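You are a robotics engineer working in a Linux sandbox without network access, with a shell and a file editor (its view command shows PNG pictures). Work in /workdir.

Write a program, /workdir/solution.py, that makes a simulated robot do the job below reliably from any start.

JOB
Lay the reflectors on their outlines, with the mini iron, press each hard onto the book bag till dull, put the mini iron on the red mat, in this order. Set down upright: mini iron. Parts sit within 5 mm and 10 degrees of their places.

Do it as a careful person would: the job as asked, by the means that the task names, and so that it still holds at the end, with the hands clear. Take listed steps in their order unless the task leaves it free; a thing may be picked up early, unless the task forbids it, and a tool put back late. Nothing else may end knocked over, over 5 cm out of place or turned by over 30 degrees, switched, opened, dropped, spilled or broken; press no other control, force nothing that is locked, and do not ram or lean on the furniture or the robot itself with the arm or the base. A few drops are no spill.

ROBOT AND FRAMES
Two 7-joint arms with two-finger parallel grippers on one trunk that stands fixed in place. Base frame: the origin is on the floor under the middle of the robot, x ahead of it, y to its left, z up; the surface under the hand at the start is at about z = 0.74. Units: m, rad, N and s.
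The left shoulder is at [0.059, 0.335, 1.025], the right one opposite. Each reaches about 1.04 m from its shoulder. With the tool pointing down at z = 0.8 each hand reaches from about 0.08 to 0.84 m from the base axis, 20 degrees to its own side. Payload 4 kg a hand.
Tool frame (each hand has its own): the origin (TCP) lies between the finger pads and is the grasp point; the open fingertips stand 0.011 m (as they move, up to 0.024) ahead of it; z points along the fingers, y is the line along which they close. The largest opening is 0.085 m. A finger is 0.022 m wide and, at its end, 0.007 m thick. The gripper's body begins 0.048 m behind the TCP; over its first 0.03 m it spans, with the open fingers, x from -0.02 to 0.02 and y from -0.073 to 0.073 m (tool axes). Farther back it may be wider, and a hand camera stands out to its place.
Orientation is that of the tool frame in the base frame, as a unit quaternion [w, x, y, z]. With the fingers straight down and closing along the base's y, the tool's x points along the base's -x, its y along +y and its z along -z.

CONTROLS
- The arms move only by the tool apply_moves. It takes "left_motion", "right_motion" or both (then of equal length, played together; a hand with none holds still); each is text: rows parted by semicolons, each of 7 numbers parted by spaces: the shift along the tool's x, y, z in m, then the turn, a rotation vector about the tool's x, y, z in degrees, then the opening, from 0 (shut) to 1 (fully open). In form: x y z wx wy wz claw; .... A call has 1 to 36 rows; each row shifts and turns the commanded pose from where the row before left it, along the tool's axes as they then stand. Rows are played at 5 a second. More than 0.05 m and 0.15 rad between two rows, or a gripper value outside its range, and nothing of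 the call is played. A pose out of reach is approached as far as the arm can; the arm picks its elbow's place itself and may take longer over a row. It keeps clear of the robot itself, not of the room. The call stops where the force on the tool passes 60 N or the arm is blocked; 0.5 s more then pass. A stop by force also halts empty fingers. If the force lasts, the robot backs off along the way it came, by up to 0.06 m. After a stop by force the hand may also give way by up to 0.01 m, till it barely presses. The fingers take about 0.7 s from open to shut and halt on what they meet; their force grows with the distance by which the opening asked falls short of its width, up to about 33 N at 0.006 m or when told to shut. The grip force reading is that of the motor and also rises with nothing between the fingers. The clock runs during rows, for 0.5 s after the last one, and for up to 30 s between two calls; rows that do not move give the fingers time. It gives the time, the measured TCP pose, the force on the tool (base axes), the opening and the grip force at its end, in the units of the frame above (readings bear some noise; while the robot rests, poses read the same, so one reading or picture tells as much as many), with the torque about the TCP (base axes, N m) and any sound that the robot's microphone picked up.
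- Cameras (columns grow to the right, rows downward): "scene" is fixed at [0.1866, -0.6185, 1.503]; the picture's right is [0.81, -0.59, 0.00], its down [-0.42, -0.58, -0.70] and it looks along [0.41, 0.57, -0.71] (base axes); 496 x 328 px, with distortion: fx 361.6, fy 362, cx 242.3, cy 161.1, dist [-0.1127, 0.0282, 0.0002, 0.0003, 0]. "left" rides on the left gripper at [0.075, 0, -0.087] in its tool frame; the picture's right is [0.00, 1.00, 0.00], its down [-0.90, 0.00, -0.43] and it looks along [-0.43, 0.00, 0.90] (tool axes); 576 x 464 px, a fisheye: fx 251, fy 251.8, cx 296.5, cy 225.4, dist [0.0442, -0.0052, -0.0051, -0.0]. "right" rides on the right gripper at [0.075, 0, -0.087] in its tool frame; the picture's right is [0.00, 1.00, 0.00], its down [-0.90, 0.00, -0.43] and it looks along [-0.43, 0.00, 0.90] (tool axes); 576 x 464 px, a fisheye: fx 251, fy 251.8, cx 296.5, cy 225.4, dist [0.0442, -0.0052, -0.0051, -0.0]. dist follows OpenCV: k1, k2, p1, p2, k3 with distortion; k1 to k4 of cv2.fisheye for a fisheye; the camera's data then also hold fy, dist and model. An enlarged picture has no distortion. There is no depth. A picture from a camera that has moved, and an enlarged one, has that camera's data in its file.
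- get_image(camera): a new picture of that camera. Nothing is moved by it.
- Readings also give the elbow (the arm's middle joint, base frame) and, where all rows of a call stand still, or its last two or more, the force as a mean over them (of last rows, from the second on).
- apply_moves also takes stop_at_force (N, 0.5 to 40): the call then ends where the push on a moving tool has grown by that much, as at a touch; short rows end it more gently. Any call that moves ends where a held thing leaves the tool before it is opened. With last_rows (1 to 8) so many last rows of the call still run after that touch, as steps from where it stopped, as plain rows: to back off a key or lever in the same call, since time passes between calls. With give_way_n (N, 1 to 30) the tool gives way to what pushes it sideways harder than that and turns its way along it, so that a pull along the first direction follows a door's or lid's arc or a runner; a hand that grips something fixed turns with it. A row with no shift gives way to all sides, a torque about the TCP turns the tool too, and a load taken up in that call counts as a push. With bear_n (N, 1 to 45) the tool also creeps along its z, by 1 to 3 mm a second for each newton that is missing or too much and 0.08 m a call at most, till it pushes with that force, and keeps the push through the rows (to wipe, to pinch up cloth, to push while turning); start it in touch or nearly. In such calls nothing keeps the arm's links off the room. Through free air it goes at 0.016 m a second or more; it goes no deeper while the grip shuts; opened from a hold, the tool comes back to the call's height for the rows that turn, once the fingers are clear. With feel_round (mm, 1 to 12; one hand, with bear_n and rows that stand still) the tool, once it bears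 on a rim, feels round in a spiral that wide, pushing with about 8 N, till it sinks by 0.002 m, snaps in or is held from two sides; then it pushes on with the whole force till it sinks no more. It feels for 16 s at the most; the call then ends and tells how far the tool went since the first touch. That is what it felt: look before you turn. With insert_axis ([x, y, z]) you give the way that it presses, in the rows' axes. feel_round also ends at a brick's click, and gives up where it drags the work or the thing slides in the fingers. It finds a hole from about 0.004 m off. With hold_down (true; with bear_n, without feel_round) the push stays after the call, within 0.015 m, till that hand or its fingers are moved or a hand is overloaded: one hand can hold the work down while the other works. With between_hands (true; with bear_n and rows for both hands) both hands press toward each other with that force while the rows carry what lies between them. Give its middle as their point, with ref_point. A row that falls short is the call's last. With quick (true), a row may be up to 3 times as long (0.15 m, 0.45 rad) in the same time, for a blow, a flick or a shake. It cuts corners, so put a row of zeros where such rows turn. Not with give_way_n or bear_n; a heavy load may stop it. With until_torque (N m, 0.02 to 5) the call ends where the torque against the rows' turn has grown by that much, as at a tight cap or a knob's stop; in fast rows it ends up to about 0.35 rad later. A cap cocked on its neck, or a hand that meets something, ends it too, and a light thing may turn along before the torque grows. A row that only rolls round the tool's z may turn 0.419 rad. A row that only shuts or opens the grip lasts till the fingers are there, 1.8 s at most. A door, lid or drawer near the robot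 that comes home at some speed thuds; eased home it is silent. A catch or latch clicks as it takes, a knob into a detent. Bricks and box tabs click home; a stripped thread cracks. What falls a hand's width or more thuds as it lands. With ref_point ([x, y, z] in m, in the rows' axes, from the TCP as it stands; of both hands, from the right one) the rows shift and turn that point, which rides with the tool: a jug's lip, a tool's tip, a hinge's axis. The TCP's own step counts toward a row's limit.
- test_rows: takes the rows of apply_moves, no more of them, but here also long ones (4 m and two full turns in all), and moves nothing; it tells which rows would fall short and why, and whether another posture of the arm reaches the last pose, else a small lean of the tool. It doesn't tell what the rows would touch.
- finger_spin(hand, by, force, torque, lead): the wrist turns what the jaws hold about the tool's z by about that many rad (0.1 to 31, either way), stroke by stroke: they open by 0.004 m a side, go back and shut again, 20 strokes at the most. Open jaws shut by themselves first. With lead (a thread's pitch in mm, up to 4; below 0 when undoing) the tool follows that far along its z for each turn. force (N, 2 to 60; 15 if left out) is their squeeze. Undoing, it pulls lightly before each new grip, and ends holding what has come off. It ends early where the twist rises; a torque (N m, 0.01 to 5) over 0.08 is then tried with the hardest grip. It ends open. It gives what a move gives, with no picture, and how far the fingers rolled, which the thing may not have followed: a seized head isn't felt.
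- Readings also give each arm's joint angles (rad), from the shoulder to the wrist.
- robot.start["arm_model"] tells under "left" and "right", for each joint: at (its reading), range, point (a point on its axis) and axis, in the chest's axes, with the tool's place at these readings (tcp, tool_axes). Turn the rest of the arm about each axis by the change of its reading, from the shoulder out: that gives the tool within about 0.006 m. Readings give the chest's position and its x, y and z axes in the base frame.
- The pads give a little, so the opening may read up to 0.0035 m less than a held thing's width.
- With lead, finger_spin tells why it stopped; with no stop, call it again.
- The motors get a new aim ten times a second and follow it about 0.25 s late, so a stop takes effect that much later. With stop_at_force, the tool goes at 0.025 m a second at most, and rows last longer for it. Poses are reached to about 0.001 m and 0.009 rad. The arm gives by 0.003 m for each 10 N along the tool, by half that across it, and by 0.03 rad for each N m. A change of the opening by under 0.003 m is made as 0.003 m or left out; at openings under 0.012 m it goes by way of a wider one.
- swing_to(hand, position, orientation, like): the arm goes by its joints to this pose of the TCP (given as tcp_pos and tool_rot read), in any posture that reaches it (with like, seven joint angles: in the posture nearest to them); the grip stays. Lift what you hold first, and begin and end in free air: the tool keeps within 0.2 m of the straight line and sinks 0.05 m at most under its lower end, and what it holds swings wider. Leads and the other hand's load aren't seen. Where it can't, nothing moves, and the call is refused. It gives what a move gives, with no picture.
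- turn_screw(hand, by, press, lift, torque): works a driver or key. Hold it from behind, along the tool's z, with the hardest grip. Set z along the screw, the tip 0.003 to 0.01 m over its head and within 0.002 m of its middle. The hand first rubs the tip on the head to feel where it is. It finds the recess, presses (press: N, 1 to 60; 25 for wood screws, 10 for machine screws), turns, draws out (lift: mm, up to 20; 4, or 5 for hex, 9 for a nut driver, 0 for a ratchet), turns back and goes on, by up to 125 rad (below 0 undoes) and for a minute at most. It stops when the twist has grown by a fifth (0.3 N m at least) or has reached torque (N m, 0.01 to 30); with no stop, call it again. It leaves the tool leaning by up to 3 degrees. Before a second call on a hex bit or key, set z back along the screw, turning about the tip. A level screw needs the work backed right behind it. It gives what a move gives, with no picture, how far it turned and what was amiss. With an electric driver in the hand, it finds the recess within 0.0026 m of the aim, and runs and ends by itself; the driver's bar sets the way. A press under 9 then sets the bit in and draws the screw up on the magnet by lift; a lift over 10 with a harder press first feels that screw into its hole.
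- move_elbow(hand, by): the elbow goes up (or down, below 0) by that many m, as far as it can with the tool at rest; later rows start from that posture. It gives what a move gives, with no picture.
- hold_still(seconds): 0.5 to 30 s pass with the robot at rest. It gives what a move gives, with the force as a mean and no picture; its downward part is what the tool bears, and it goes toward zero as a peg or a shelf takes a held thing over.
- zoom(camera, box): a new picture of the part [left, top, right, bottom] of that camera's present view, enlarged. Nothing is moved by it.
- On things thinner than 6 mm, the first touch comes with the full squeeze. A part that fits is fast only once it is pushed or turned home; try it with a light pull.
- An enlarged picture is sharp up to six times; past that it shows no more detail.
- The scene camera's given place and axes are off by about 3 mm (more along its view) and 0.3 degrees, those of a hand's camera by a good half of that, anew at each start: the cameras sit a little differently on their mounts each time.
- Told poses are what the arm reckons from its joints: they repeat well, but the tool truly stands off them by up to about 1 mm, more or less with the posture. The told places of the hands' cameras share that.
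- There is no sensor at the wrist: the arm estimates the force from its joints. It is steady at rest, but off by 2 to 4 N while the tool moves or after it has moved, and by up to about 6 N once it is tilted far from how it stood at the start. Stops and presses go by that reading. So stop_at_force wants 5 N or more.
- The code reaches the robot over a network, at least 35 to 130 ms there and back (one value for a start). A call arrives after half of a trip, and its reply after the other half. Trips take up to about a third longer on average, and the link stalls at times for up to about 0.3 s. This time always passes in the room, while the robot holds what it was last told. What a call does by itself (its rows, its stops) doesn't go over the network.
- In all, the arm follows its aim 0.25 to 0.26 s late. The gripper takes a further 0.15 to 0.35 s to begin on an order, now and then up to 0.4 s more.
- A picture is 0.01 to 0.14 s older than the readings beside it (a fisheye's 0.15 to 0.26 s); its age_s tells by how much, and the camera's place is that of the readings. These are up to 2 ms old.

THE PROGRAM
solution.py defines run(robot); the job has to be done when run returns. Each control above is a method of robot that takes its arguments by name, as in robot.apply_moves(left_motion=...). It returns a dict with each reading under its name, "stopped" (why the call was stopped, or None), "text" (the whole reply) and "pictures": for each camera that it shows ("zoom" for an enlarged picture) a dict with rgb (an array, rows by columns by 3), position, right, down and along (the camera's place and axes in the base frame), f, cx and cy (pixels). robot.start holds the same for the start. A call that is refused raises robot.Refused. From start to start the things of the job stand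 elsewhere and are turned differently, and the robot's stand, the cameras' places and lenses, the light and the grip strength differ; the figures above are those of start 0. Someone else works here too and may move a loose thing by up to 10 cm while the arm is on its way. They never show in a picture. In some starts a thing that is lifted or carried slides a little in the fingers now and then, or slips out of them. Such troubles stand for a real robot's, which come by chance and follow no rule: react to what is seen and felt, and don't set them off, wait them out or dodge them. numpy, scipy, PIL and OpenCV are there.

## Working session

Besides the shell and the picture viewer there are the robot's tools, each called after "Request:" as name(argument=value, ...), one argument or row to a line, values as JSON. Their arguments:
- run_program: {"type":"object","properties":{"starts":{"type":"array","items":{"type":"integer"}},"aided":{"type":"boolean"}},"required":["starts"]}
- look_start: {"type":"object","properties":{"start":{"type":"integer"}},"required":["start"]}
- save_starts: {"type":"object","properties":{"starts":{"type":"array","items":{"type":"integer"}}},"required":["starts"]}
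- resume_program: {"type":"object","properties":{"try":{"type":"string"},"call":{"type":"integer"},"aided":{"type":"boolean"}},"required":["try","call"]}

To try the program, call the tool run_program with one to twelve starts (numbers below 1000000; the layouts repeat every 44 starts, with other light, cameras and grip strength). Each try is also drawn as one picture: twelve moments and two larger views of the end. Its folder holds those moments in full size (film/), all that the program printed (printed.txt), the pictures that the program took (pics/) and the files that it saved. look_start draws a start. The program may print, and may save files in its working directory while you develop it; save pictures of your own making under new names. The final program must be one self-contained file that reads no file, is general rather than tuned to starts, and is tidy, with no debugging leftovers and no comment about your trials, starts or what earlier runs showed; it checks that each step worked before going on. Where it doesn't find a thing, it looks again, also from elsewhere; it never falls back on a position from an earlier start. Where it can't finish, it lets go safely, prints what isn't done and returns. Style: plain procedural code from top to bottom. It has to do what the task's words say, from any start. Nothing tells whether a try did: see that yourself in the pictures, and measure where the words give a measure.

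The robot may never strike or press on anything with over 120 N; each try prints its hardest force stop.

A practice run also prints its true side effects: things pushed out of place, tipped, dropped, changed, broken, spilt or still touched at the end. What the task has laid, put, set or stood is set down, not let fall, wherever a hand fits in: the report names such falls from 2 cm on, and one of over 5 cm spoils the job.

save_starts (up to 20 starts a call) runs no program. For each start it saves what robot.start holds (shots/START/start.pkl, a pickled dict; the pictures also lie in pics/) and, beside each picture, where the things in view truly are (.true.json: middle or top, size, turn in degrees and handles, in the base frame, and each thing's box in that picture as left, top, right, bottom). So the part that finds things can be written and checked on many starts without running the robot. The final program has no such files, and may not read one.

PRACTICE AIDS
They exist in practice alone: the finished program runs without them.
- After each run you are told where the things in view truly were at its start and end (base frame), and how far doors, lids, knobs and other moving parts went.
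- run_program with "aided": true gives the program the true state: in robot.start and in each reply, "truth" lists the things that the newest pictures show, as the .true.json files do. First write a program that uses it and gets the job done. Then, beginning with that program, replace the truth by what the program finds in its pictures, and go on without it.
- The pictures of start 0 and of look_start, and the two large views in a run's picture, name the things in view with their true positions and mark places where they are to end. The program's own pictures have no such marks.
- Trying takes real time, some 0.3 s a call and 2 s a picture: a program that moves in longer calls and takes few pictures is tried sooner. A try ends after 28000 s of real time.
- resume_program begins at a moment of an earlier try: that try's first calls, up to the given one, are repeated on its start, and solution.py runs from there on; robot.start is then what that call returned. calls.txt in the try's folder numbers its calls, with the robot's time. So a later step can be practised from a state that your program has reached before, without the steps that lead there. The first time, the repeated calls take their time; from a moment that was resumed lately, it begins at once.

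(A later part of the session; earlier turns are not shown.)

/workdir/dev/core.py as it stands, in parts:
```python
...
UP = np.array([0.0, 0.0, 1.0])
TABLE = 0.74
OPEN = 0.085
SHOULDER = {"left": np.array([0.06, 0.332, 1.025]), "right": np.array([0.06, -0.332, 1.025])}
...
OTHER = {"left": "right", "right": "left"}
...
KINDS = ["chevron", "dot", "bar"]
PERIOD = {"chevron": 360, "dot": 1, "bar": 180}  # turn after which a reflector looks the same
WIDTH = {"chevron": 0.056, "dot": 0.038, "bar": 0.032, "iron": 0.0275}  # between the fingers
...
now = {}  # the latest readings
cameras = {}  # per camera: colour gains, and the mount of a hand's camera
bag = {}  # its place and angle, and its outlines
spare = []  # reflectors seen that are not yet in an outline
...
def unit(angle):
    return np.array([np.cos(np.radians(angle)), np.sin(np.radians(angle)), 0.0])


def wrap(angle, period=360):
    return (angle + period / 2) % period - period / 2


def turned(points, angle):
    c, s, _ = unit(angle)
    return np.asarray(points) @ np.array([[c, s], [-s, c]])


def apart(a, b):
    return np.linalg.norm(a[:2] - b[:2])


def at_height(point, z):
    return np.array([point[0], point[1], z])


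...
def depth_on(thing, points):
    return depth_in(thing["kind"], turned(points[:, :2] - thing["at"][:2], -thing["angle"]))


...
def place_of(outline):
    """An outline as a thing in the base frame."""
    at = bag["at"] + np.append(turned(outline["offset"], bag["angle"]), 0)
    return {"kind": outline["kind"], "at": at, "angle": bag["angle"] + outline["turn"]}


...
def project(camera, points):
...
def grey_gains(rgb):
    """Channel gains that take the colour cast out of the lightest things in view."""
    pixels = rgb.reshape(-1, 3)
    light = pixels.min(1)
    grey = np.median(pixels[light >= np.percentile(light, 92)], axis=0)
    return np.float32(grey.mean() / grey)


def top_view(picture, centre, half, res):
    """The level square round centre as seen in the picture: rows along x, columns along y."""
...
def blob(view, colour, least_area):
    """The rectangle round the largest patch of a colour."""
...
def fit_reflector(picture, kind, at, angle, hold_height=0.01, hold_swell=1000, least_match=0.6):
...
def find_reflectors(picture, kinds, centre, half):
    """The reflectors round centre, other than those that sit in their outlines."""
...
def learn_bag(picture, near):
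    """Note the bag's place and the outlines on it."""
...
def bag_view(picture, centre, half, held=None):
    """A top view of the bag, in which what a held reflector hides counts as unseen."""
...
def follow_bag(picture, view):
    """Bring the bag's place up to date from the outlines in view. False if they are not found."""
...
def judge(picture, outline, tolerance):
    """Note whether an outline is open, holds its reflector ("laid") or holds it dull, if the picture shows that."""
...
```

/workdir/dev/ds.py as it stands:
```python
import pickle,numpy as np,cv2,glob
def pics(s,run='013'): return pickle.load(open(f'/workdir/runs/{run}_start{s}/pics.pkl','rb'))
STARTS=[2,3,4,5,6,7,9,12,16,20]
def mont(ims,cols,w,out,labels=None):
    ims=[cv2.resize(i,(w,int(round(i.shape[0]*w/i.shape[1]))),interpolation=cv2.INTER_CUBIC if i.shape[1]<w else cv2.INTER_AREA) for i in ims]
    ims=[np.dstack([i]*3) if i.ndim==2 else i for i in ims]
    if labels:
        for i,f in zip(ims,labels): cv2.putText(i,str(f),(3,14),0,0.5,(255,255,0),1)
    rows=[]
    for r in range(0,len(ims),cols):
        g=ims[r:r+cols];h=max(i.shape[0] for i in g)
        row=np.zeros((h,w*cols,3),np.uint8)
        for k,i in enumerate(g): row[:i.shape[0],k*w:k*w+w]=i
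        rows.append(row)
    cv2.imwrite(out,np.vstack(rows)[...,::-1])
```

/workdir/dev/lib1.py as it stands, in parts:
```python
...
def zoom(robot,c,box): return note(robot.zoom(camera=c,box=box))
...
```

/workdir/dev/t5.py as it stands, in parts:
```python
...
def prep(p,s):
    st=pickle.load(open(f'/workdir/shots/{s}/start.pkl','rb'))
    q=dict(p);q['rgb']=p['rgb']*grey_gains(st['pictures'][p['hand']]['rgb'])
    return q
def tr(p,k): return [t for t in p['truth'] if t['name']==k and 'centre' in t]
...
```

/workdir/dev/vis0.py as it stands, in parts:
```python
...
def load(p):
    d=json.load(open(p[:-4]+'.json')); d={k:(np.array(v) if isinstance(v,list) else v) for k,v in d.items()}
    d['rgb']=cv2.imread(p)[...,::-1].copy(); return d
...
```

View /workdir/start0/pics/000_scene.png

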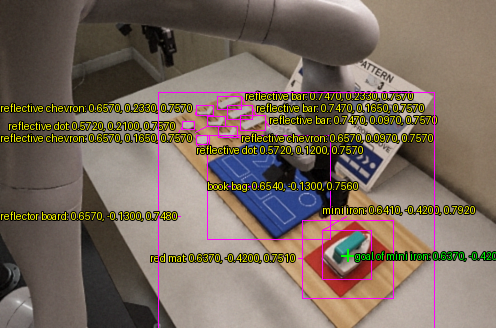

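```bash
cd /workdir; ls runs/013_start2; cat shots/2/pics/000_scene.true.json | head -c 3500; echo; python -c "
import pickle
s=pickle.load(open('shots/2/start.pkl','rb'))
print(s.keys()); print({k:(v if k!='rgb' else v.shape) for k,v in s['pictures']['left'].items()})"
```

```text
calls.txt
film
film.png
log.txt
pics
pics.pkl
printed.txt
solution.py
{"time_s": 0.0, "things": [{"name": "book bag", "centre": [0.604, 0.02, 0.756], "size": [0.31, 0.254, 0.017], "yaw": -90.0, "tilt": 0, "foot_top_z": [0.748, 0.765], "box": [174, 120, 276, 207]}, {"name": "reflective chevron", "centre": [0.607, 0.383, 0.757], "size": [0.041, 0.056, 0.002], "yaw": -90.0, "tilt": 0, "foot_top_z": [0.756, 0.758], "box": [162, 259, 189, 279]}, {"name": "reflective chevron", "centre": [0.607, 0.315, 0.757], "size": [0.041, 0.056, 0.002], "yaw": -90.0, "tilt": 0, "foot_top_z": [0.756, 0.758], "box": [174, 235, 200, 252]}, {"name": "reflective chevron", "centre": [0.607, 0.247, 0.757], "size": [0.041, 0.056, 0.002], "yaw": -90.0, "tilt": 0, "foot_top_z": [0.756, 0.758], "box": [183, 212, 208, 228]}, {"name": "reflective dot", "centre": [0.522, 0.36, 0.757], "size": [0.038, 0.038, 0.002], "yaw": -90.0, "tilt": 0, "foot_top_z": [0.756, 0.758], "box": [209, 259, 226, 276]}, {"name": "reflective dot", "centre": [0.522, 0.27, 0.757], "size": [0.038, 0.038, 0.002], "yaw": -90.0, "tilt": 0, "foot_top_z": [0.756, 0.758], "box": [220, 226, 236, 241]}, {"name": "reflective bar", "centre": [0.697, 0.383, 0.757], "size": [0.032, 0.08, 0.002], "yaw": -90.0, "tilt": 0, "foot_top_z": [0.756, 0.758], "box": [121, 248, 159, 269]}, {"name": "reflective bar", "centre": [0.697, 0.315, 0.757], "size": [0.032, 0.08, 0.002], "yaw": -90.0, "tilt": 0, "foot_top_z": [0.756, 0.758], "box": [135, 225, 170, 244]}, {"name": "reflective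 bar", "centre": [0.697, 0.247, 0.757], "size": [0.032, 0.08, 0.002], "yaw": -90.0, "tilt": 0, "foot_top_z": [0.756, 0.758], "box": [146, 204, 181, 220]}, {"name": "mini iron", "centre": [0.591, -0.27, 0.792], "size": [0.123, 0.07, 0.076], "yaw": 0.0, "tilt": 0, "foot_top_z": [0.754, 0.83], "handles": [[0.571, -0.27, 0.82]], "box": [235, 98, 243, 106]}, {"name": "red mat", "top": [0.587, -0.27, 0.754], "size": [0.18, 0.12], "yaw": 0.0}, {"name": "mini iron slider", "centre": [0.631, -0.27, 0.792], "moves": "slides", "axis": [1.0, 0.0, 0.0], "now": 0.011, "shut_open": [0.0, 0.011]}, {"name": "red mat", "centre": [0.587, -0.27, 0.751], "size": [0.18, 0.12, 0.005], "yaw": 0.0, "tilt": 0, "foot_top_z": [0.749, 0.754], "box": [222, 98, 279, 117]}, {"name": "reflector board", "centre": [0.607, 0.02, 0.748], "size": [0.82, 0.32, 0.016], "yaw": -90.0, "tilt": 0, "foot_top_z": [0.74, 0.756], "box": [104, 80, 294, 307]}]}
dict_keys(['stopped', 'text', 'time', 'left_tcp_pos', 'left_tool_rot', 'left_force', 'left_ft_torque', 'left_opening', 'left_finger_force', 'left_joint angles', 'left_elbow', 'right_tcp_pos', 'right_tool_rot', 'right_force', 'right_ft_torque', 'right_opening', 'right_finger_force', 'right_joint angles', 'right_elbow', 'chest position', 'chest axes', 'pictures', 'arm_model'])
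{'position': array([0.3903, 0.2814, 1.1506]), 'right': array([-1.1e-03,  1.0e+00, -8.0e-04]), 'down': array([0.9022, 0.0014, 0.4314]), 'along': array([ 4.314e-01, -2.000e-04, -9.022e-01]), 'f': 251.0, 'cx': 296.5, 'cy': 225.4, 'fy': 251.8, 'dist': array([ 0.0442, -0.0052, -0.0051, -0.    ]), 'model': 'fisheye', 'age_s': 0.165, 'rgb': (464, 576, 3)}
```

```bash
cd /workdir/dev; cat > t7.py <<'E'
from t5 import *
ims=[]
for s in [2,5,9]:
    P=[prep(p,s) for p in pics(s)];p=P[1]
    learn_bag(p,np.array([*p['tcp'][0][:2],0.765]))
    for p in P[2:]:
        if p['tag']=='held' and p['kind'] in('bar',):
            tc=p['tcp'][0];c=tc+0.03*p['tcp'][1][:,0]
            t=max(tr(p,'reflective '+p['kind']),key=lambda t:t['centre'][2]);held=fit_reflector(p,p['kind'],np.array(t['centre']),t['yaw']+(90 if p['kind']=='bar' else 0))
            v=bag_view(p,c,0.1,held)
            ims.append(np.uint8(np.clip(p['rgb'],0,255)))
            ims.append(np.uint8(np.clip(v['rgb']*(0.4+0.6*v['seen'][...,None]),0,255)))
mont(ims[:12],4,380,'a.png')
E
python t7.py
```

```text
(no output)
```

View /workdir/dev/a.png

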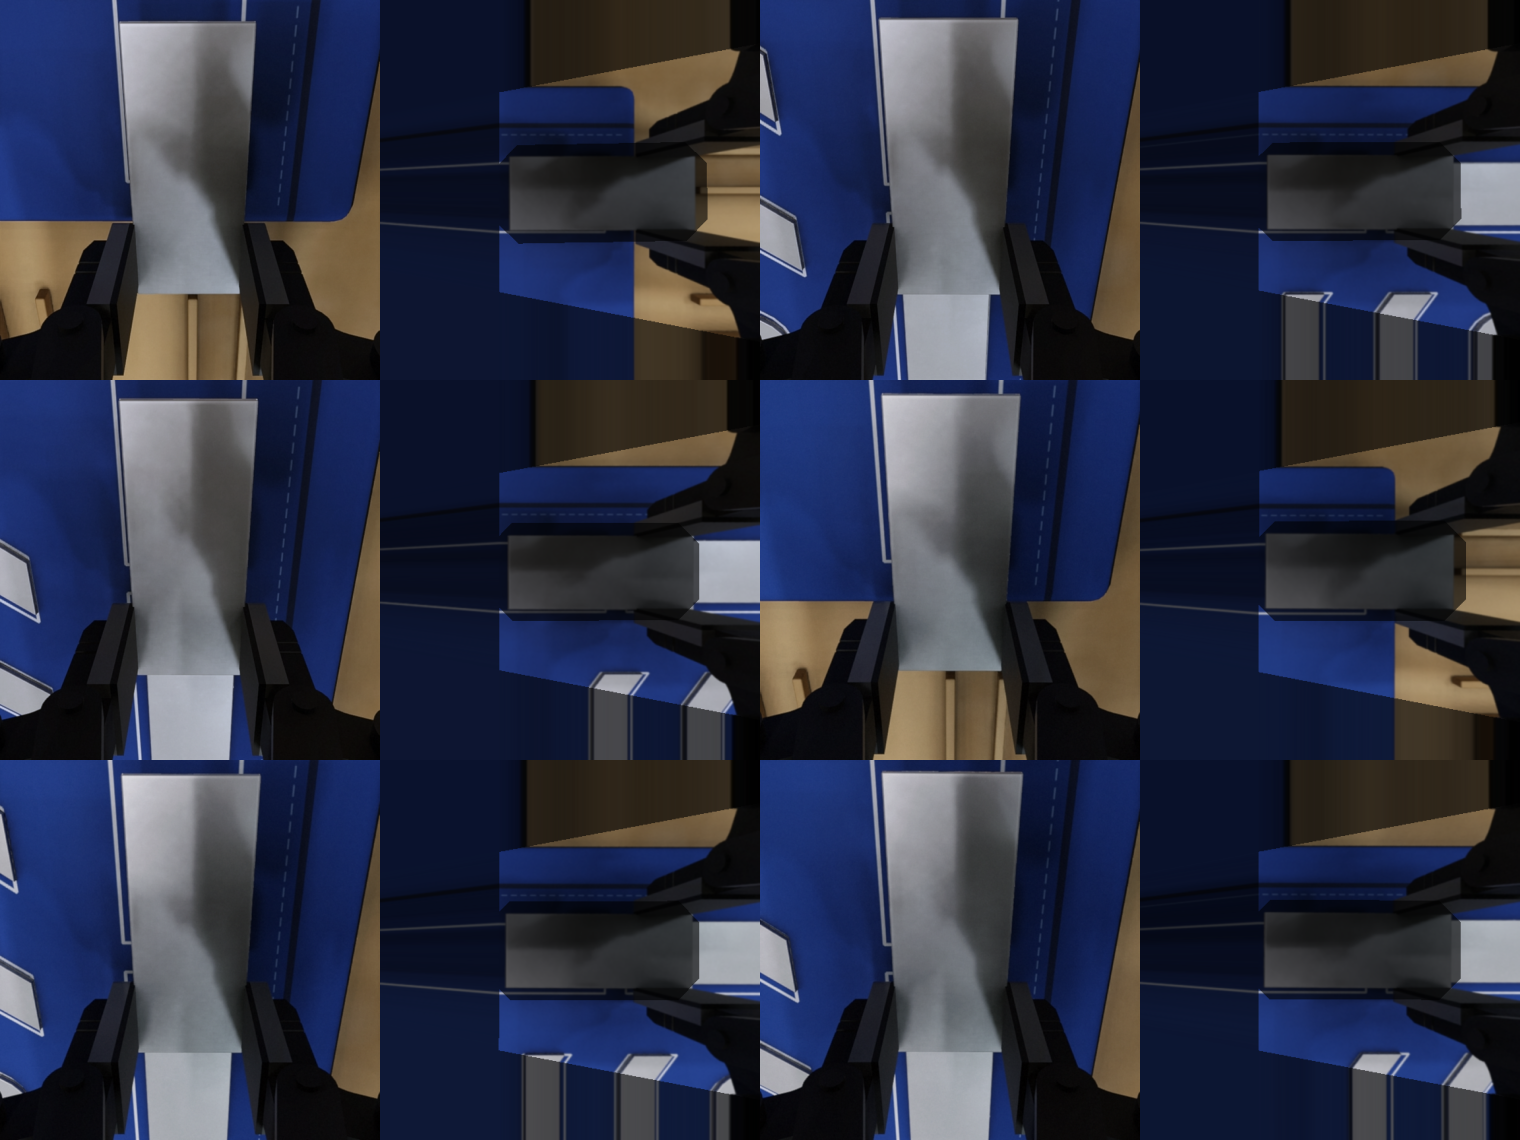

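```bash
cd /workdir/dev; python - <<'E'
import pickle,numpy as np,json
from ds import *
P=pics(2)
print(sorted({(p['tag'],p['rgb'].shape,round(p['f'])) for p in P}))
ch=[];sh=[]
for s in range(48):
    st=pickle.load(open(f'/workdir/shots/{s}/start.pkl','rb'))
    ch.append(st['chest position']); 
    sh.append([st['pictures']['left']['f'],st['pictures']['left']['cx'],st['pictures']['left']['cy'],*st['pictures']['left']['rgb'].shape[:2],*st['pictures']['right']['rgb'].shape[:2],st['pictures']['left'].get('model')=='fisheye',st['pictures']['right'].get('model')=='fisheye',len(st['pictures'])])
print(np.min(ch,0),np.max(ch,0));print(np.min(sh,0),np.max(sh,0))
E
grep -n "left the tool\|LOST" -r ../runs/013_*/log.txt | cut -c1-330; head -c 1500 ../runs/013_start7/calls.txt
```

```text
[('bag', (576, 576, 3), 364), ('check', (576, 576, 3), 522), ('down', (576, 576, 3), 637), ('dull', (576, 576, 3), 343), ('held', (576, 576, 3), 652), ('hover', (576, 576, 3), 732), ('iron held', (464, 576, 3), 251), ('iron hover', (576, 576, 3), 517), ('iron over', (576, 576, 3), 338), ('over', (576, 576, 3), 418), ('press', (464, 576, 3), 251), ('survey', (464, 576, 3), 251)]
[-3.0000e-04 -2.0000e-04  1.0245e+00] [2.0000e-04 2.0000e-04 1.0251e+00]
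[251.  296.5 225.4 464.  576.  464.  576.    1.    1.    3. ] [251.  296.5 225.4 464.  576.  464.  576.    1.    1.    3. ]
../runs/013_start16/log.txt:69:LOST
../runs/013_start16/log.txt:79:LOST
../runs/013_start4/log.txt:100:t=167.0 left got [ 0.5343 -0.104   0.7981] err [0.3 0.  0.1] rot [-0.1 -0.2 -0. ] o 0.0208 ff 0.0 F [-0.9, 0.9, -0.6] q [ 0.6  1.  -0.3  1.   0.3  1.1  0.7] stopped in row 1 (left hand): the held thing left the tool; the comman []
../runs/013_start4/log.txt:101:t=167.5 left got [ 0.5344 -0.1043  0.7981] err [ 0.4 -0.3 17.1] rot [-0.2 -0.3 -0. ] o 0.0 ff 28.9 F [-0.7, 0.8, -0.1] q [ 0.6  1.  -0.3  1.   0.3  1.1  0.7] stopped in row 1 (left hand): the held thing left the tool; the comman []
../runs/013_start7/log.txt:27:t=45.5 left got [ 0.6169 -0.0716  0.7918] err [ 2.9 -1.6 14.6] rot [-0.4 -0.1 -0. ] o 0.0131 ff 0.0 F [1.4, -1.5, 1.3] q [ 0.5  1.2 -0.3  0.7  0.3  1.3  0.8] stopped in row 5 (left hand): the held thing left the tool; the comman []
../runs/013_start7/log.txt:127:t=196.9 right got [ 0.6003 -0.1233  0.8464] err [ -18.  -158.3    1.1] rot [ 0.  -0.1 -0.1] o 0.0 ff 24.5 F [-0.7, -1.0, 0.8] q [ 0.4  0.7 -0.   1.6  0.2  0.6 -0.6] stopped in row 7 (right hand): the held thing left the tool; the comma []
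../runs/013_start7/log.txt:129:LOST IRON
1 3.5 s swing_to
2 7.6 s swing_to
3 9.0 s apply_moves
4 9.2 s get_image
5 11.2 s apply_moves
6 11.3 s zoom
7 14.1 s apply_moves
8 14.3 s zoom
9 15.7 s apply_moves
10 15.8 s zoom
11 18.1 s apply_moves
12 20.9 s apply_moves
13 22.1 s apply_moves
14 24.4 s apply_moves
15 24.5 s zoom
16 25.4 s apply_moves
17 27.1 s apply_moves
18 27.2 s zoom
19 28.9 s apply_moves
20 29.7 s apply_moves
21 30.9 s apply_moves
22 31.1 s zoom
23 33.3 s apply_moves
24 33.5 s zoom
25 34.9 s apply_moves
26 35.0 s zoom
27 37.3 s apply_moves
28 39.5 s apply_moves
29 40.7 s apply_moves
30 42.9 s apply_moves
31 43.1 s zoom
32 43.9 s apply_moves
33 45.5 s apply_moves
34 47.8 s apply_moves
35 48.7 s apply_moves
36 50.0 s apply_moves
37 50.1 s zoom
38 52.3 s apply_moves
39 52.4 s zoom
40 53.8 s apply_moves
41 54.0 s zoom
42 56.2 s apply_moves
43 58.4 s apply_moves
44 59.7 s apply_moves
45 62.0 s apply_moves
46 62.2 s zoom
47 63.8 s apply_moves
48 65.4 s apply_moves
49 67.7 s apply_moves
50 68.6 s apply_moves
51 69.9 s apply_moves
52 70.1 s zoom
53 73.0 s apply_moves
54 73.2 s zoom
55 74.6 s apply_moves
56 74.8 s zoom
57 77.0 s apply_moves
58 79.3 s apply_moves
59 80.5 s apply_moves
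60 82.5 s apply_moves
61 82.6 s zoom
62 83.7 s apply_moves
63 85.3 s apply_moves
64 85.5 s zoom
65 87.1 s apply_moves
66 87.9 s apply_moves
67 89.2 s apply_moves
68 89.4 s zoom
69 92.2 s apply_moves
70 95.8 s apply_moves
71 95.9 s zoom
72 97.3 s apply_moves
73 97.5 s zoom
74 99.7 s apply_moves
75 102.5 s apply_moves
76 103.8 s apply_
```

```bash
cd /workdir/dev; cp core.py vision.py; cat > control.py <<'E'


# ---------------------------------------------------------------- moving

def axes(heading, lean):
    c, s, _ = unit(lean)
    x, z = c * unit(heading) + s * UP, s * unit(heading) - c * UP
    return np.column_stack([x, np.cross(z, x), z])


def pose(hand):
    w, x, y, z = now[hand + "_tool_rot"]
    return np.array(now[hand + "_tcp_pos"], float), Rotation.from_quat([x, y, z, w]).as_matrix()


def attitude(hand):
    x = pose(hand)[1][:, 0]
    return np.degrees(np.arctan2(x[1], x[0])), np.degrees(np.arcsin(x[2]))


def bearing(hand, point):
    way = point - SHOULDER[hand]
    return np.degrees(np.arctan2(way[1], way[0]))


def overreach(hand, tcp, heading, lean):
    wrist = tcp - 0.3095 * axes(heading, lean)[:, 2]
    return np.linalg.norm(wrist - SHOULDER[hand]) - 0.72


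def reaches(hand, tcp, heading, lean):
    return overreach(hand, tcp, heading, lean) < -0.01 and abs(wrap(heading - bearing(hand, tcp))) < 135


def tcp_for(spot, heading, lean, width):
    """Where the TCP is when the fingertips stand level with a spot and have it between their pads."""
    x, _, z = axes(heading, lean).T
    side = 1 if lean >= 0 else -1
    slope = max(np.tan(np.radians(abs(lean))), 0.01)
    lowest_edge = spot - side * min(0.011, 0.0015 / slope - 0.0015 * slope) * unit(heading)
    length = np.sqrt(0.05715 ** 2 - (width / 2 - 0.0049) ** 2) - 0.03204  # the fingers swing forward as they shut
    return lowest_edge - length * z + side * 0.011 * x


def play(robot, hand, rows, **options):
    """True if the rows ran to their end."""
    for first in range(0, len(rows), 36):
        text = ";".join(" ".join(f"{value:.6f}" for value in row) for row in rows[first:first + 36])
        now.update(robot.apply_moves(**{hand + "_motion": text}, **options))
        if now["stopped"]:
            return False
    return True


def still(openings):
    return [[0, 0, 0, 0, 0, 0, opening / OPEN] for opening in openings]


def move(robot, hand, target, heading, lean, step=0.04):
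    """Go straight to a pose and come to rest, drawing in where the line leaves the arm's reach."""
    start, frame = pose(hand)
    heading0, lean0 = attitude(hand)
    heading0, heading = (bearing(hand, p) + wrap(h - bearing(hand, p)) for p, h in ((start, heading0), (target, heading)))
    count = int(np.linalg.norm(target - start) / step + np.hypot(heading - heading0, lean - lean0) / 7) + 1
    rows, point = [], start
    for share in np.arange(1, count + 1) / count:
        way = heading0 + share * (heading - heading0), lean0 + share * (lean - lean0)
        aim = start + share * (target - start)
        aim -= max(overreach(hand, aim, *way), 0) * unit(bearing(hand, aim))
        turn = Rotation.from_matrix(frame.T @ axes(*way)).as_rotvec(degrees=True)
        rows.append([*(frame.T @ (aim - point)), *turn, grip[hand] / OPEN])
        point, frame = aim, axes(*way)
    return play(robot, hand, rows + still([grip[hand]] * 2))


def rise(robot, hand, by, step=0.015, **options):
    count = int(abs(by) / step) + 1
    shift = pose(hand)[1].T @ UP * by / count
    return play(robot, hand, [[*shift, 0, 0, 0, grip[hand] / OPEN]] * count, **options)


def touch(robot, hand, height):
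    """Go down to a light touch, which is expected with the TCP at this height. A touch well above it is tried twice."""
    for _ in range(2):
        if rise(robot, hand, min(height - pose(hand)[0][2], 0) - 0.03, 0.004, stop_at_force=6):
            return False
        if pose(hand)[0][2] < height + 0.008:
            break
    return True


def bear(robot, hand, force, openings):
    """Push straight down while the fingers go through these openings."""
    grip[hand] = openings[-1]
    return play(robot, hand, still(openings), bear_n=force, insert_axis=(pose(hand)[1].T @ -UP).tolist())


def hop(robot, hand, target, heading, lean):
    """Take an empty hand to a pose, over everything on the board."""
    start = pose(hand)[0]
    if start[2] < CLEAR - 0.01:
        move(robot, hand, at_height(start, CLEAR), *attitude(hand))
    if target[2] < CLEAR - 0.01 and not move(robot, hand, at_height(target, CLEAR), heading, lean):
        return False
    return move(robot, hand, target, heading, lean)


def swing_to_rest(robot, hand):
    side = np.sign(REST[hand][1])
    x, y, z, w = Rotation.from_matrix(axes(-90 * side, 0)).as_quat().tolist()
    try:
        now.update(robot.swing_to(hand=hand, position=REST[hand].tolist(), orientation=[w, x, y, z], like=POSTURE))
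    except robot.Refused:
        hop(robot, hand, REST[hand], -90 * side, 0)


def rest(robot, hand):
    if np.linalg.norm(pose(hand)[0] - REST[hand]) > 0.03 and not hop(robot, hand, REST[hand], -90 * np.sign(REST[hand][1]), 0):
        swing_to_rest(robot, hand)


def travel(robot, hand, target, heading, lean, opening=OPEN):
    """Clear the way and bring an empty hand to a pose; if the arm gets stuck, once more from its place of rest."""
    if OTHER[hand] not in held:
        rest(robot, OTHER[hand])
    grip[hand] = opening
    if hop(robot, hand, target, heading, lean):
        return True
    rest(robot, hand)
    swing_to_rest(robot, hand)
    return hop(robot, hand, target, heading, lean)


# ---------------------------------------------------------------- holding

def hold(hand, thing):
    """Note how a thing sits in a hand."""
    tcp, frame = pose(hand)
    held[hand].update(kind=thing["kind"], offset=frame.T @ (thing["at"] - tcp), turn=thing["angle"] - attitude(hand)[0])


def in_hand(hand):
    tcp, frame = pose(hand)
    return {"kind": held[hand]["kind"], "at": tcp + frame @ held[hand]["offset"], "angle": attitude(hand)[0] + held[hand]["turn"]}


def holding(hand):
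    return hand in held and now[hand + "_opening"] > WIDTH[held[hand]["kind"]] - 0.0045


def carry(robot, hand, place, z):
    """Bring the held thing over a place, with the TCP at height z. True if it arrives."""
    heading, lean = place["angle"] - held[hand]["turn"], held[hand]["lean"]
    tcp = at_height(place["at"] - axes(heading, lean) @ held[hand]["offset"], z)
    return move(robot, hand, tcp, heading, lean, 0.025) and holding(hand)


def landing(hand, level):
    """The TCP's height when the held thing has been brought down on a surface."""
    return level + held[hand]["height"]


def let_go(robot, hand, level=TABLE):
    """Set down what the hand still holds, open it and lift it clear."""
    if holding(hand):
        touch(robot, hand, landing(hand, level))
    kind = held.pop(hand)["kind"]
    grip[hand] = WIDTH[kind] + (0.03 if kind == "iron" else 0.012)
    play(robot, hand, still([WIDTH[kind] + 0.003] * 3 + [grip[hand]] * 2))
    rise(robot, hand, 0.07 if kind == "iron" else 0.03)


# ---------------------------------------------------------------- looking round

def learn_cameras(pictures):
    for name, picture in pictures.items():
        cameras[name] = dict(picture, gains=grey_gains(picture["rgb"]))
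    for hand in REST:
        tcp, frame = pose(hand)
        cameras[hand].update({axis: frame.T @ pictures[hand][axis] for axis in ("right", "down", "along")},
                             position=frame.T @ (pictures[hand]["position"] - tcp))


def look(robot, hand, centre, radius):
    """An enlarged picture round a point, from a hand's camera."""
    tcp, frame = pose(hand)
    camera, point = cameras[hand], frame.T @ (centre - tcp)
    half = np.clip(camera["f"] * np.arctan(radius / np.linalg.norm(point - camera["position"])), 60, 170)
    middle = np.clip(project(camera, point), half, np.array(camera["rgb"].shape[1::-1]) - half)
    picture = robot.zoom(camera=hand, box=[int(v) for v in (*(middle - half), *(middle + half))])["pictures"]["zoom"]
    return dict(picture, rgb=picture["rgb"] * camera["gains"])


def look_down(robot, spot):
    """A picture from 0.3 m over a spot, by the free hand that gets there most easily."""
    choices = []
    for hand in (h for h in REST if h not in held):
        for lean in range(5, 36, 5):
            tcp = spot - axes(0, lean) @ [0.041, 0, 0.211]
            cost = lean + 1000 * max(overreach(hand, tcp, 0, lean), 0) + 30 * apart(pose(hand)[0], tcp)
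            choices.append((cost + 40 * abs(spot[1] - SHOULDER[hand][1]), hand, lean, tcp))
    _, hand, lean, tcp = min(choices, key=lambda choice: choice[0])
    travel(robot, hand, tcp, 0, lean)
    return look(robot, hand, spot, 0.19)


def spots_round(hint):
    """The hint, then places to look at all over the table, the nearest first."""
    grid = [hint + [x, y, 0] for x in (0, -0.25, 0.15) for y in (0.3, -0.3, 0, 0.6, -0.6) if x or y]
    grid = [spot for spot in grid if 0.3 < spot[0] < 0.85 and abs(spot[1]) < 0.7]
    return [hint] + sorted(grid, key=lambda spot: round(abs(spot[1] - hint[1]) + 3 * abs(spot[0] - hint[0]), 3))


def glimpse(robot, colour, z):
    """Where the scene camera sees a patch of a colour; if it sees none, the table ahead."""
    picture = robot.get_image(camera="scene")["pictures"]["scene"]
    picture = dict(picture, rgb=picture["rgb"] * cameras["scene"]["gains"])
    ahead = np.array([0.6, 0.0, z])
    patch = blob(top_view(picture, ahead, 0.6, 0.004), colour, 0.004)
    return patch["at"] if patch and abs(patch["at"][0] - ahead[0]) < 0.25 else ahead


def seek(robot, finder, hint):
    """Look round until the finder has found its thing from right above it."""
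    for spot in spots_round(hint):
        found = finder(look_down(robot, spot), spot)
        if found and apart(found["at"], spot) > 0.035:
            spot = at_height(found["at"], spot[2])
            found = finder(look_down(robot, spot), spot)
        if found:
            return found
    return None


def survey(robot, spot):
    """Look down at a spot and note the loose reflectors there; over the bag, its place and outlines too."""
    picture = look_down(robot, spot)
    follow_bag(picture, bag_view(picture, spot, 0.19))
    seen = find_reflectors(picture, KINDS, spot, 0.19)
    spare[:] = [part for part in spare if abs(part["at"] - spot)[:2].max() > 0.14
                and all(apart(part["at"], other["at"]) > 0.02 for other in seen)] + seen


def check_bag(robot):
    """Judge every outline from above. False if the bag isn't found."""
    for spot in spots_round(bag["at"]):
        picture = look_down(robot, spot)
        found = follow_bag(picture, bag_view(picture, spot, 0.19))
        if found and apart(bag["at"], spot) > 0.035:
            picture = look_down(robot, bag["at"])
            found = follow_bag(picture, bag_view(picture, bag["at"], 0.19))
        if found:
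            for outline in bag["outlines"]:
                judge(picture, outline, 0.004)
            note_spare(picture, bag["at"])
            return True
    return False


def note_spare(picture, spot):
    seen = find_reflectors(picture, KINDS, spot, 0.19)
    spare[:] = [part for part in spare if abs(part["at"] - spot)[:2].max() > 0.14
                and all(apart(part["at"], other["at"]) > 0.02 for other in seen)] + seen


def outlines_that_are(state):
    return [outline for outline in bag["outlines"] if outline["state"] == state]


def short_of_reflectors():
    return any(sum(o["kind"] == kind for o in outlines_that_are("open")) > sum(p["kind"] == kind for p in spare) for kind in KINDS)


def search(robot, hint=None):
    """Check the bag, then look round until a reflector is known for every open outline."""
    check_bag(robot)
    spots = spots_round(bag["at"])[1:]
    if hint is not None and abs(hint - bag["at"])[:2].max() > 0.14:
        spots.insert(0, at_height(hint, bag["at"][2]))
    for spot in spots:
        if not short_of_reflectors():
            return
        note_spare(look_down(robot, spot), spot)


# ---------------------------------------------------------------- laying the reflectors

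def grip_pose(part, turn, lean):
    """The TCP and the heading with which the hand pinches a reflector."""
    heading = part["angle"] + turn
    offset = {"chevron": -0.0105 * unit(part["angle"]), "dot": 0, "bar": -0.028 * unit(heading)}[part["kind"]]
    return tcp_for(part["at"] + offset, heading, lean, WIDTH[part["kind"]]), heading


def neighbours(part):
    filled = [place_of(outline) for outline in bag["outlines"] if outline["state"] != "open"]
    return filled + [other for other in spare if other is not part]


def grips(hand, thing, lean, others):
    """The turns with which a hand can pinch a reflector at this place, each with a cost."""
    found = []
    for turn in range(0, 360, 30 if thing["kind"] == "dot" else 180):
        tcp, heading = grip_pose(thing, turn, lean)
        if reaches(hand, tcp, heading, lean):
            middle = grip_pose(thing, turn, 0)[0]
            fingers = np.array([middle + x * unit(heading) + side * (WIDTH[thing["kind"]] / 2 + y) * unit(heading + 90)
                                for x in (-0.011, 0, 0.011) for y in (0.003, 0.014) for side in (-1, 1)])
            crowded = any(depth_on(other, fingers).max() > -0.001 for other in others if apart(other["at"], middle) < 0.1)
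            found.append((turn, 100 * crowded + abs(wrap(heading - bearing(hand, tcp))) / 30))
    return found


def plan_grip(part, outline):
    """The hand, its lean, and its turns on the reflector where that lies and where it is to go."""
    others, plans = neighbours(part), {}
    for hand in REST:
        for lean in range(-20, 41, 5):
            for turn, cost in grips(hand, part, lean, others):
                for last_turn, last_cost in grips(hand, place_of(outline), lean, others):
                    if part["kind"] != "chevron" or turn == last_turn:
                        along_rails = part["kind"] == "dot" and turn % 180 != 0
                        total = cost + last_cost + abs(lean) + 20 * along_rails + abs(wrap(turn - last_turn)) / 60
                        plan = (total + 3 * apart(pose(hand)[0], part["at"]), hand, lean, turn, last_turn)
                        plans[hand, turn] = min(plan, plans.get((hand, turn), plan))
    ranked = sorted(plans.values())
    return ranked[outline["tries"] // 2 % len(ranked)][1:] if ranked else None


def next_job():
    """A reflector, its outline and the grip: first those astray on the bag, then by kind, the farthest outline first."""
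    def order(pair):
        part, outline = pair
        way = apart(part["at"], place_of(outline)["at"])
        if abs(turned((part["at"] - bag["at"])[:2], -bag["angle"]) / [0.155, 0.127]).max() < 1:
            return -1, way, 0
        return KINDS.index(part["kind"]), round(apart(part["at"], bag["at"]), 3), -way

    pairs = [(p, o) for p in spare for o in outlines_that_are("open") if p["kind"] == o["kind"] and o["tries"] < 8]
    for part, outline in sorted(pairs, key=order):
        plan = plan_grip(part, outline)
        if plan:
            return part, outline, plan
    return None


def find_again(picture, part, reach):
    """The reflector of this kind that is nearest to where it was, with the like angle that is nearest too."""
    parts = find_reflectors(picture, [part["kind"]], part["at"], 0.07)
    found = min(parts, key=lambda other: np.linalg.norm(other["at"] - part["at"]), default=None)
    if found is None or np.linalg.norm(found["at"] - part["at"]) > reach:
        return None
    return dict(found, angle=part["angle"] + wrap(found["angle"] - part["angle"], PERIOD[part["kind"]]))


def pick_up(robot, hand, part, lean, turn):
    width = WIDTH[part["kind"]]
    tcp, heading = grip_pose(part, turn, lean)
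    if not travel(robot, hand, tcp + 0.03 * UP - 0.01 * unit(heading), heading, lean, width + 0.014):
        return False
    found = find_again(look(robot, hand, part["at"], 0.06), part, 0.02)
    if found is None or abs(found["angle"] - part["angle"]) > 20:
        return False
    tcp, heading = grip_pose(found, turn, lean)
    if not (move(robot, hand, tcp + 0.012 * UP, heading, lean) and touch(robot, hand, tcp[2])):
        return False
    bear(robot, hand, 8, width + np.array([14, 14, 10, 10, 6, 6, 2, 2, -2, -7, -7]) / 1000)
    held[hand] = {"lean": lean, "height": tcp[2] - found["at"][2]}
    hold(hand, found)
    rise(robot, hand, 0.012, 0.004)
    return holding(hand)


def clear_corner(start, end, others):
    """Of the two ways to turn one corner between two points, the one that keeps farther from other reflectors."""
    def room(corner):
        path = np.vstack([np.linspace(start, corner, 12), np.linspace(corner, end, 12)])
        return sum(min(depth_on(other, path).max(), 0.02) for other in others if depth_on(other, path).max() > -0.025)

    along = unit(bag["angle"])
    leg = along * ((end - start) @ along)
    return min((start + leg, end - leg), key=lambda corner: sum(max(depth_on(other, np.vstack([np.linspace(start, corner, 15), np.linspace(corner, end, 15)])).max() + 0.025, 0) for other in others))


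def put_down(robot, hand, outline, last_turn):
    """Carry the held reflector low and past the others to its outline, and lay it there."""
    def goal(back=0.0):
        place = place_of(outline)
        angle = place["angle"] + last_turn + held[hand]["turn"] if place["kind"] == "dot" else place["angle"] + last_turn + held[hand]["flip"]
        return {"at": place["at"] - back * unit(place["angle"] + last_turn), "angle": angle}
E
echo ok
```

```text
ok
```

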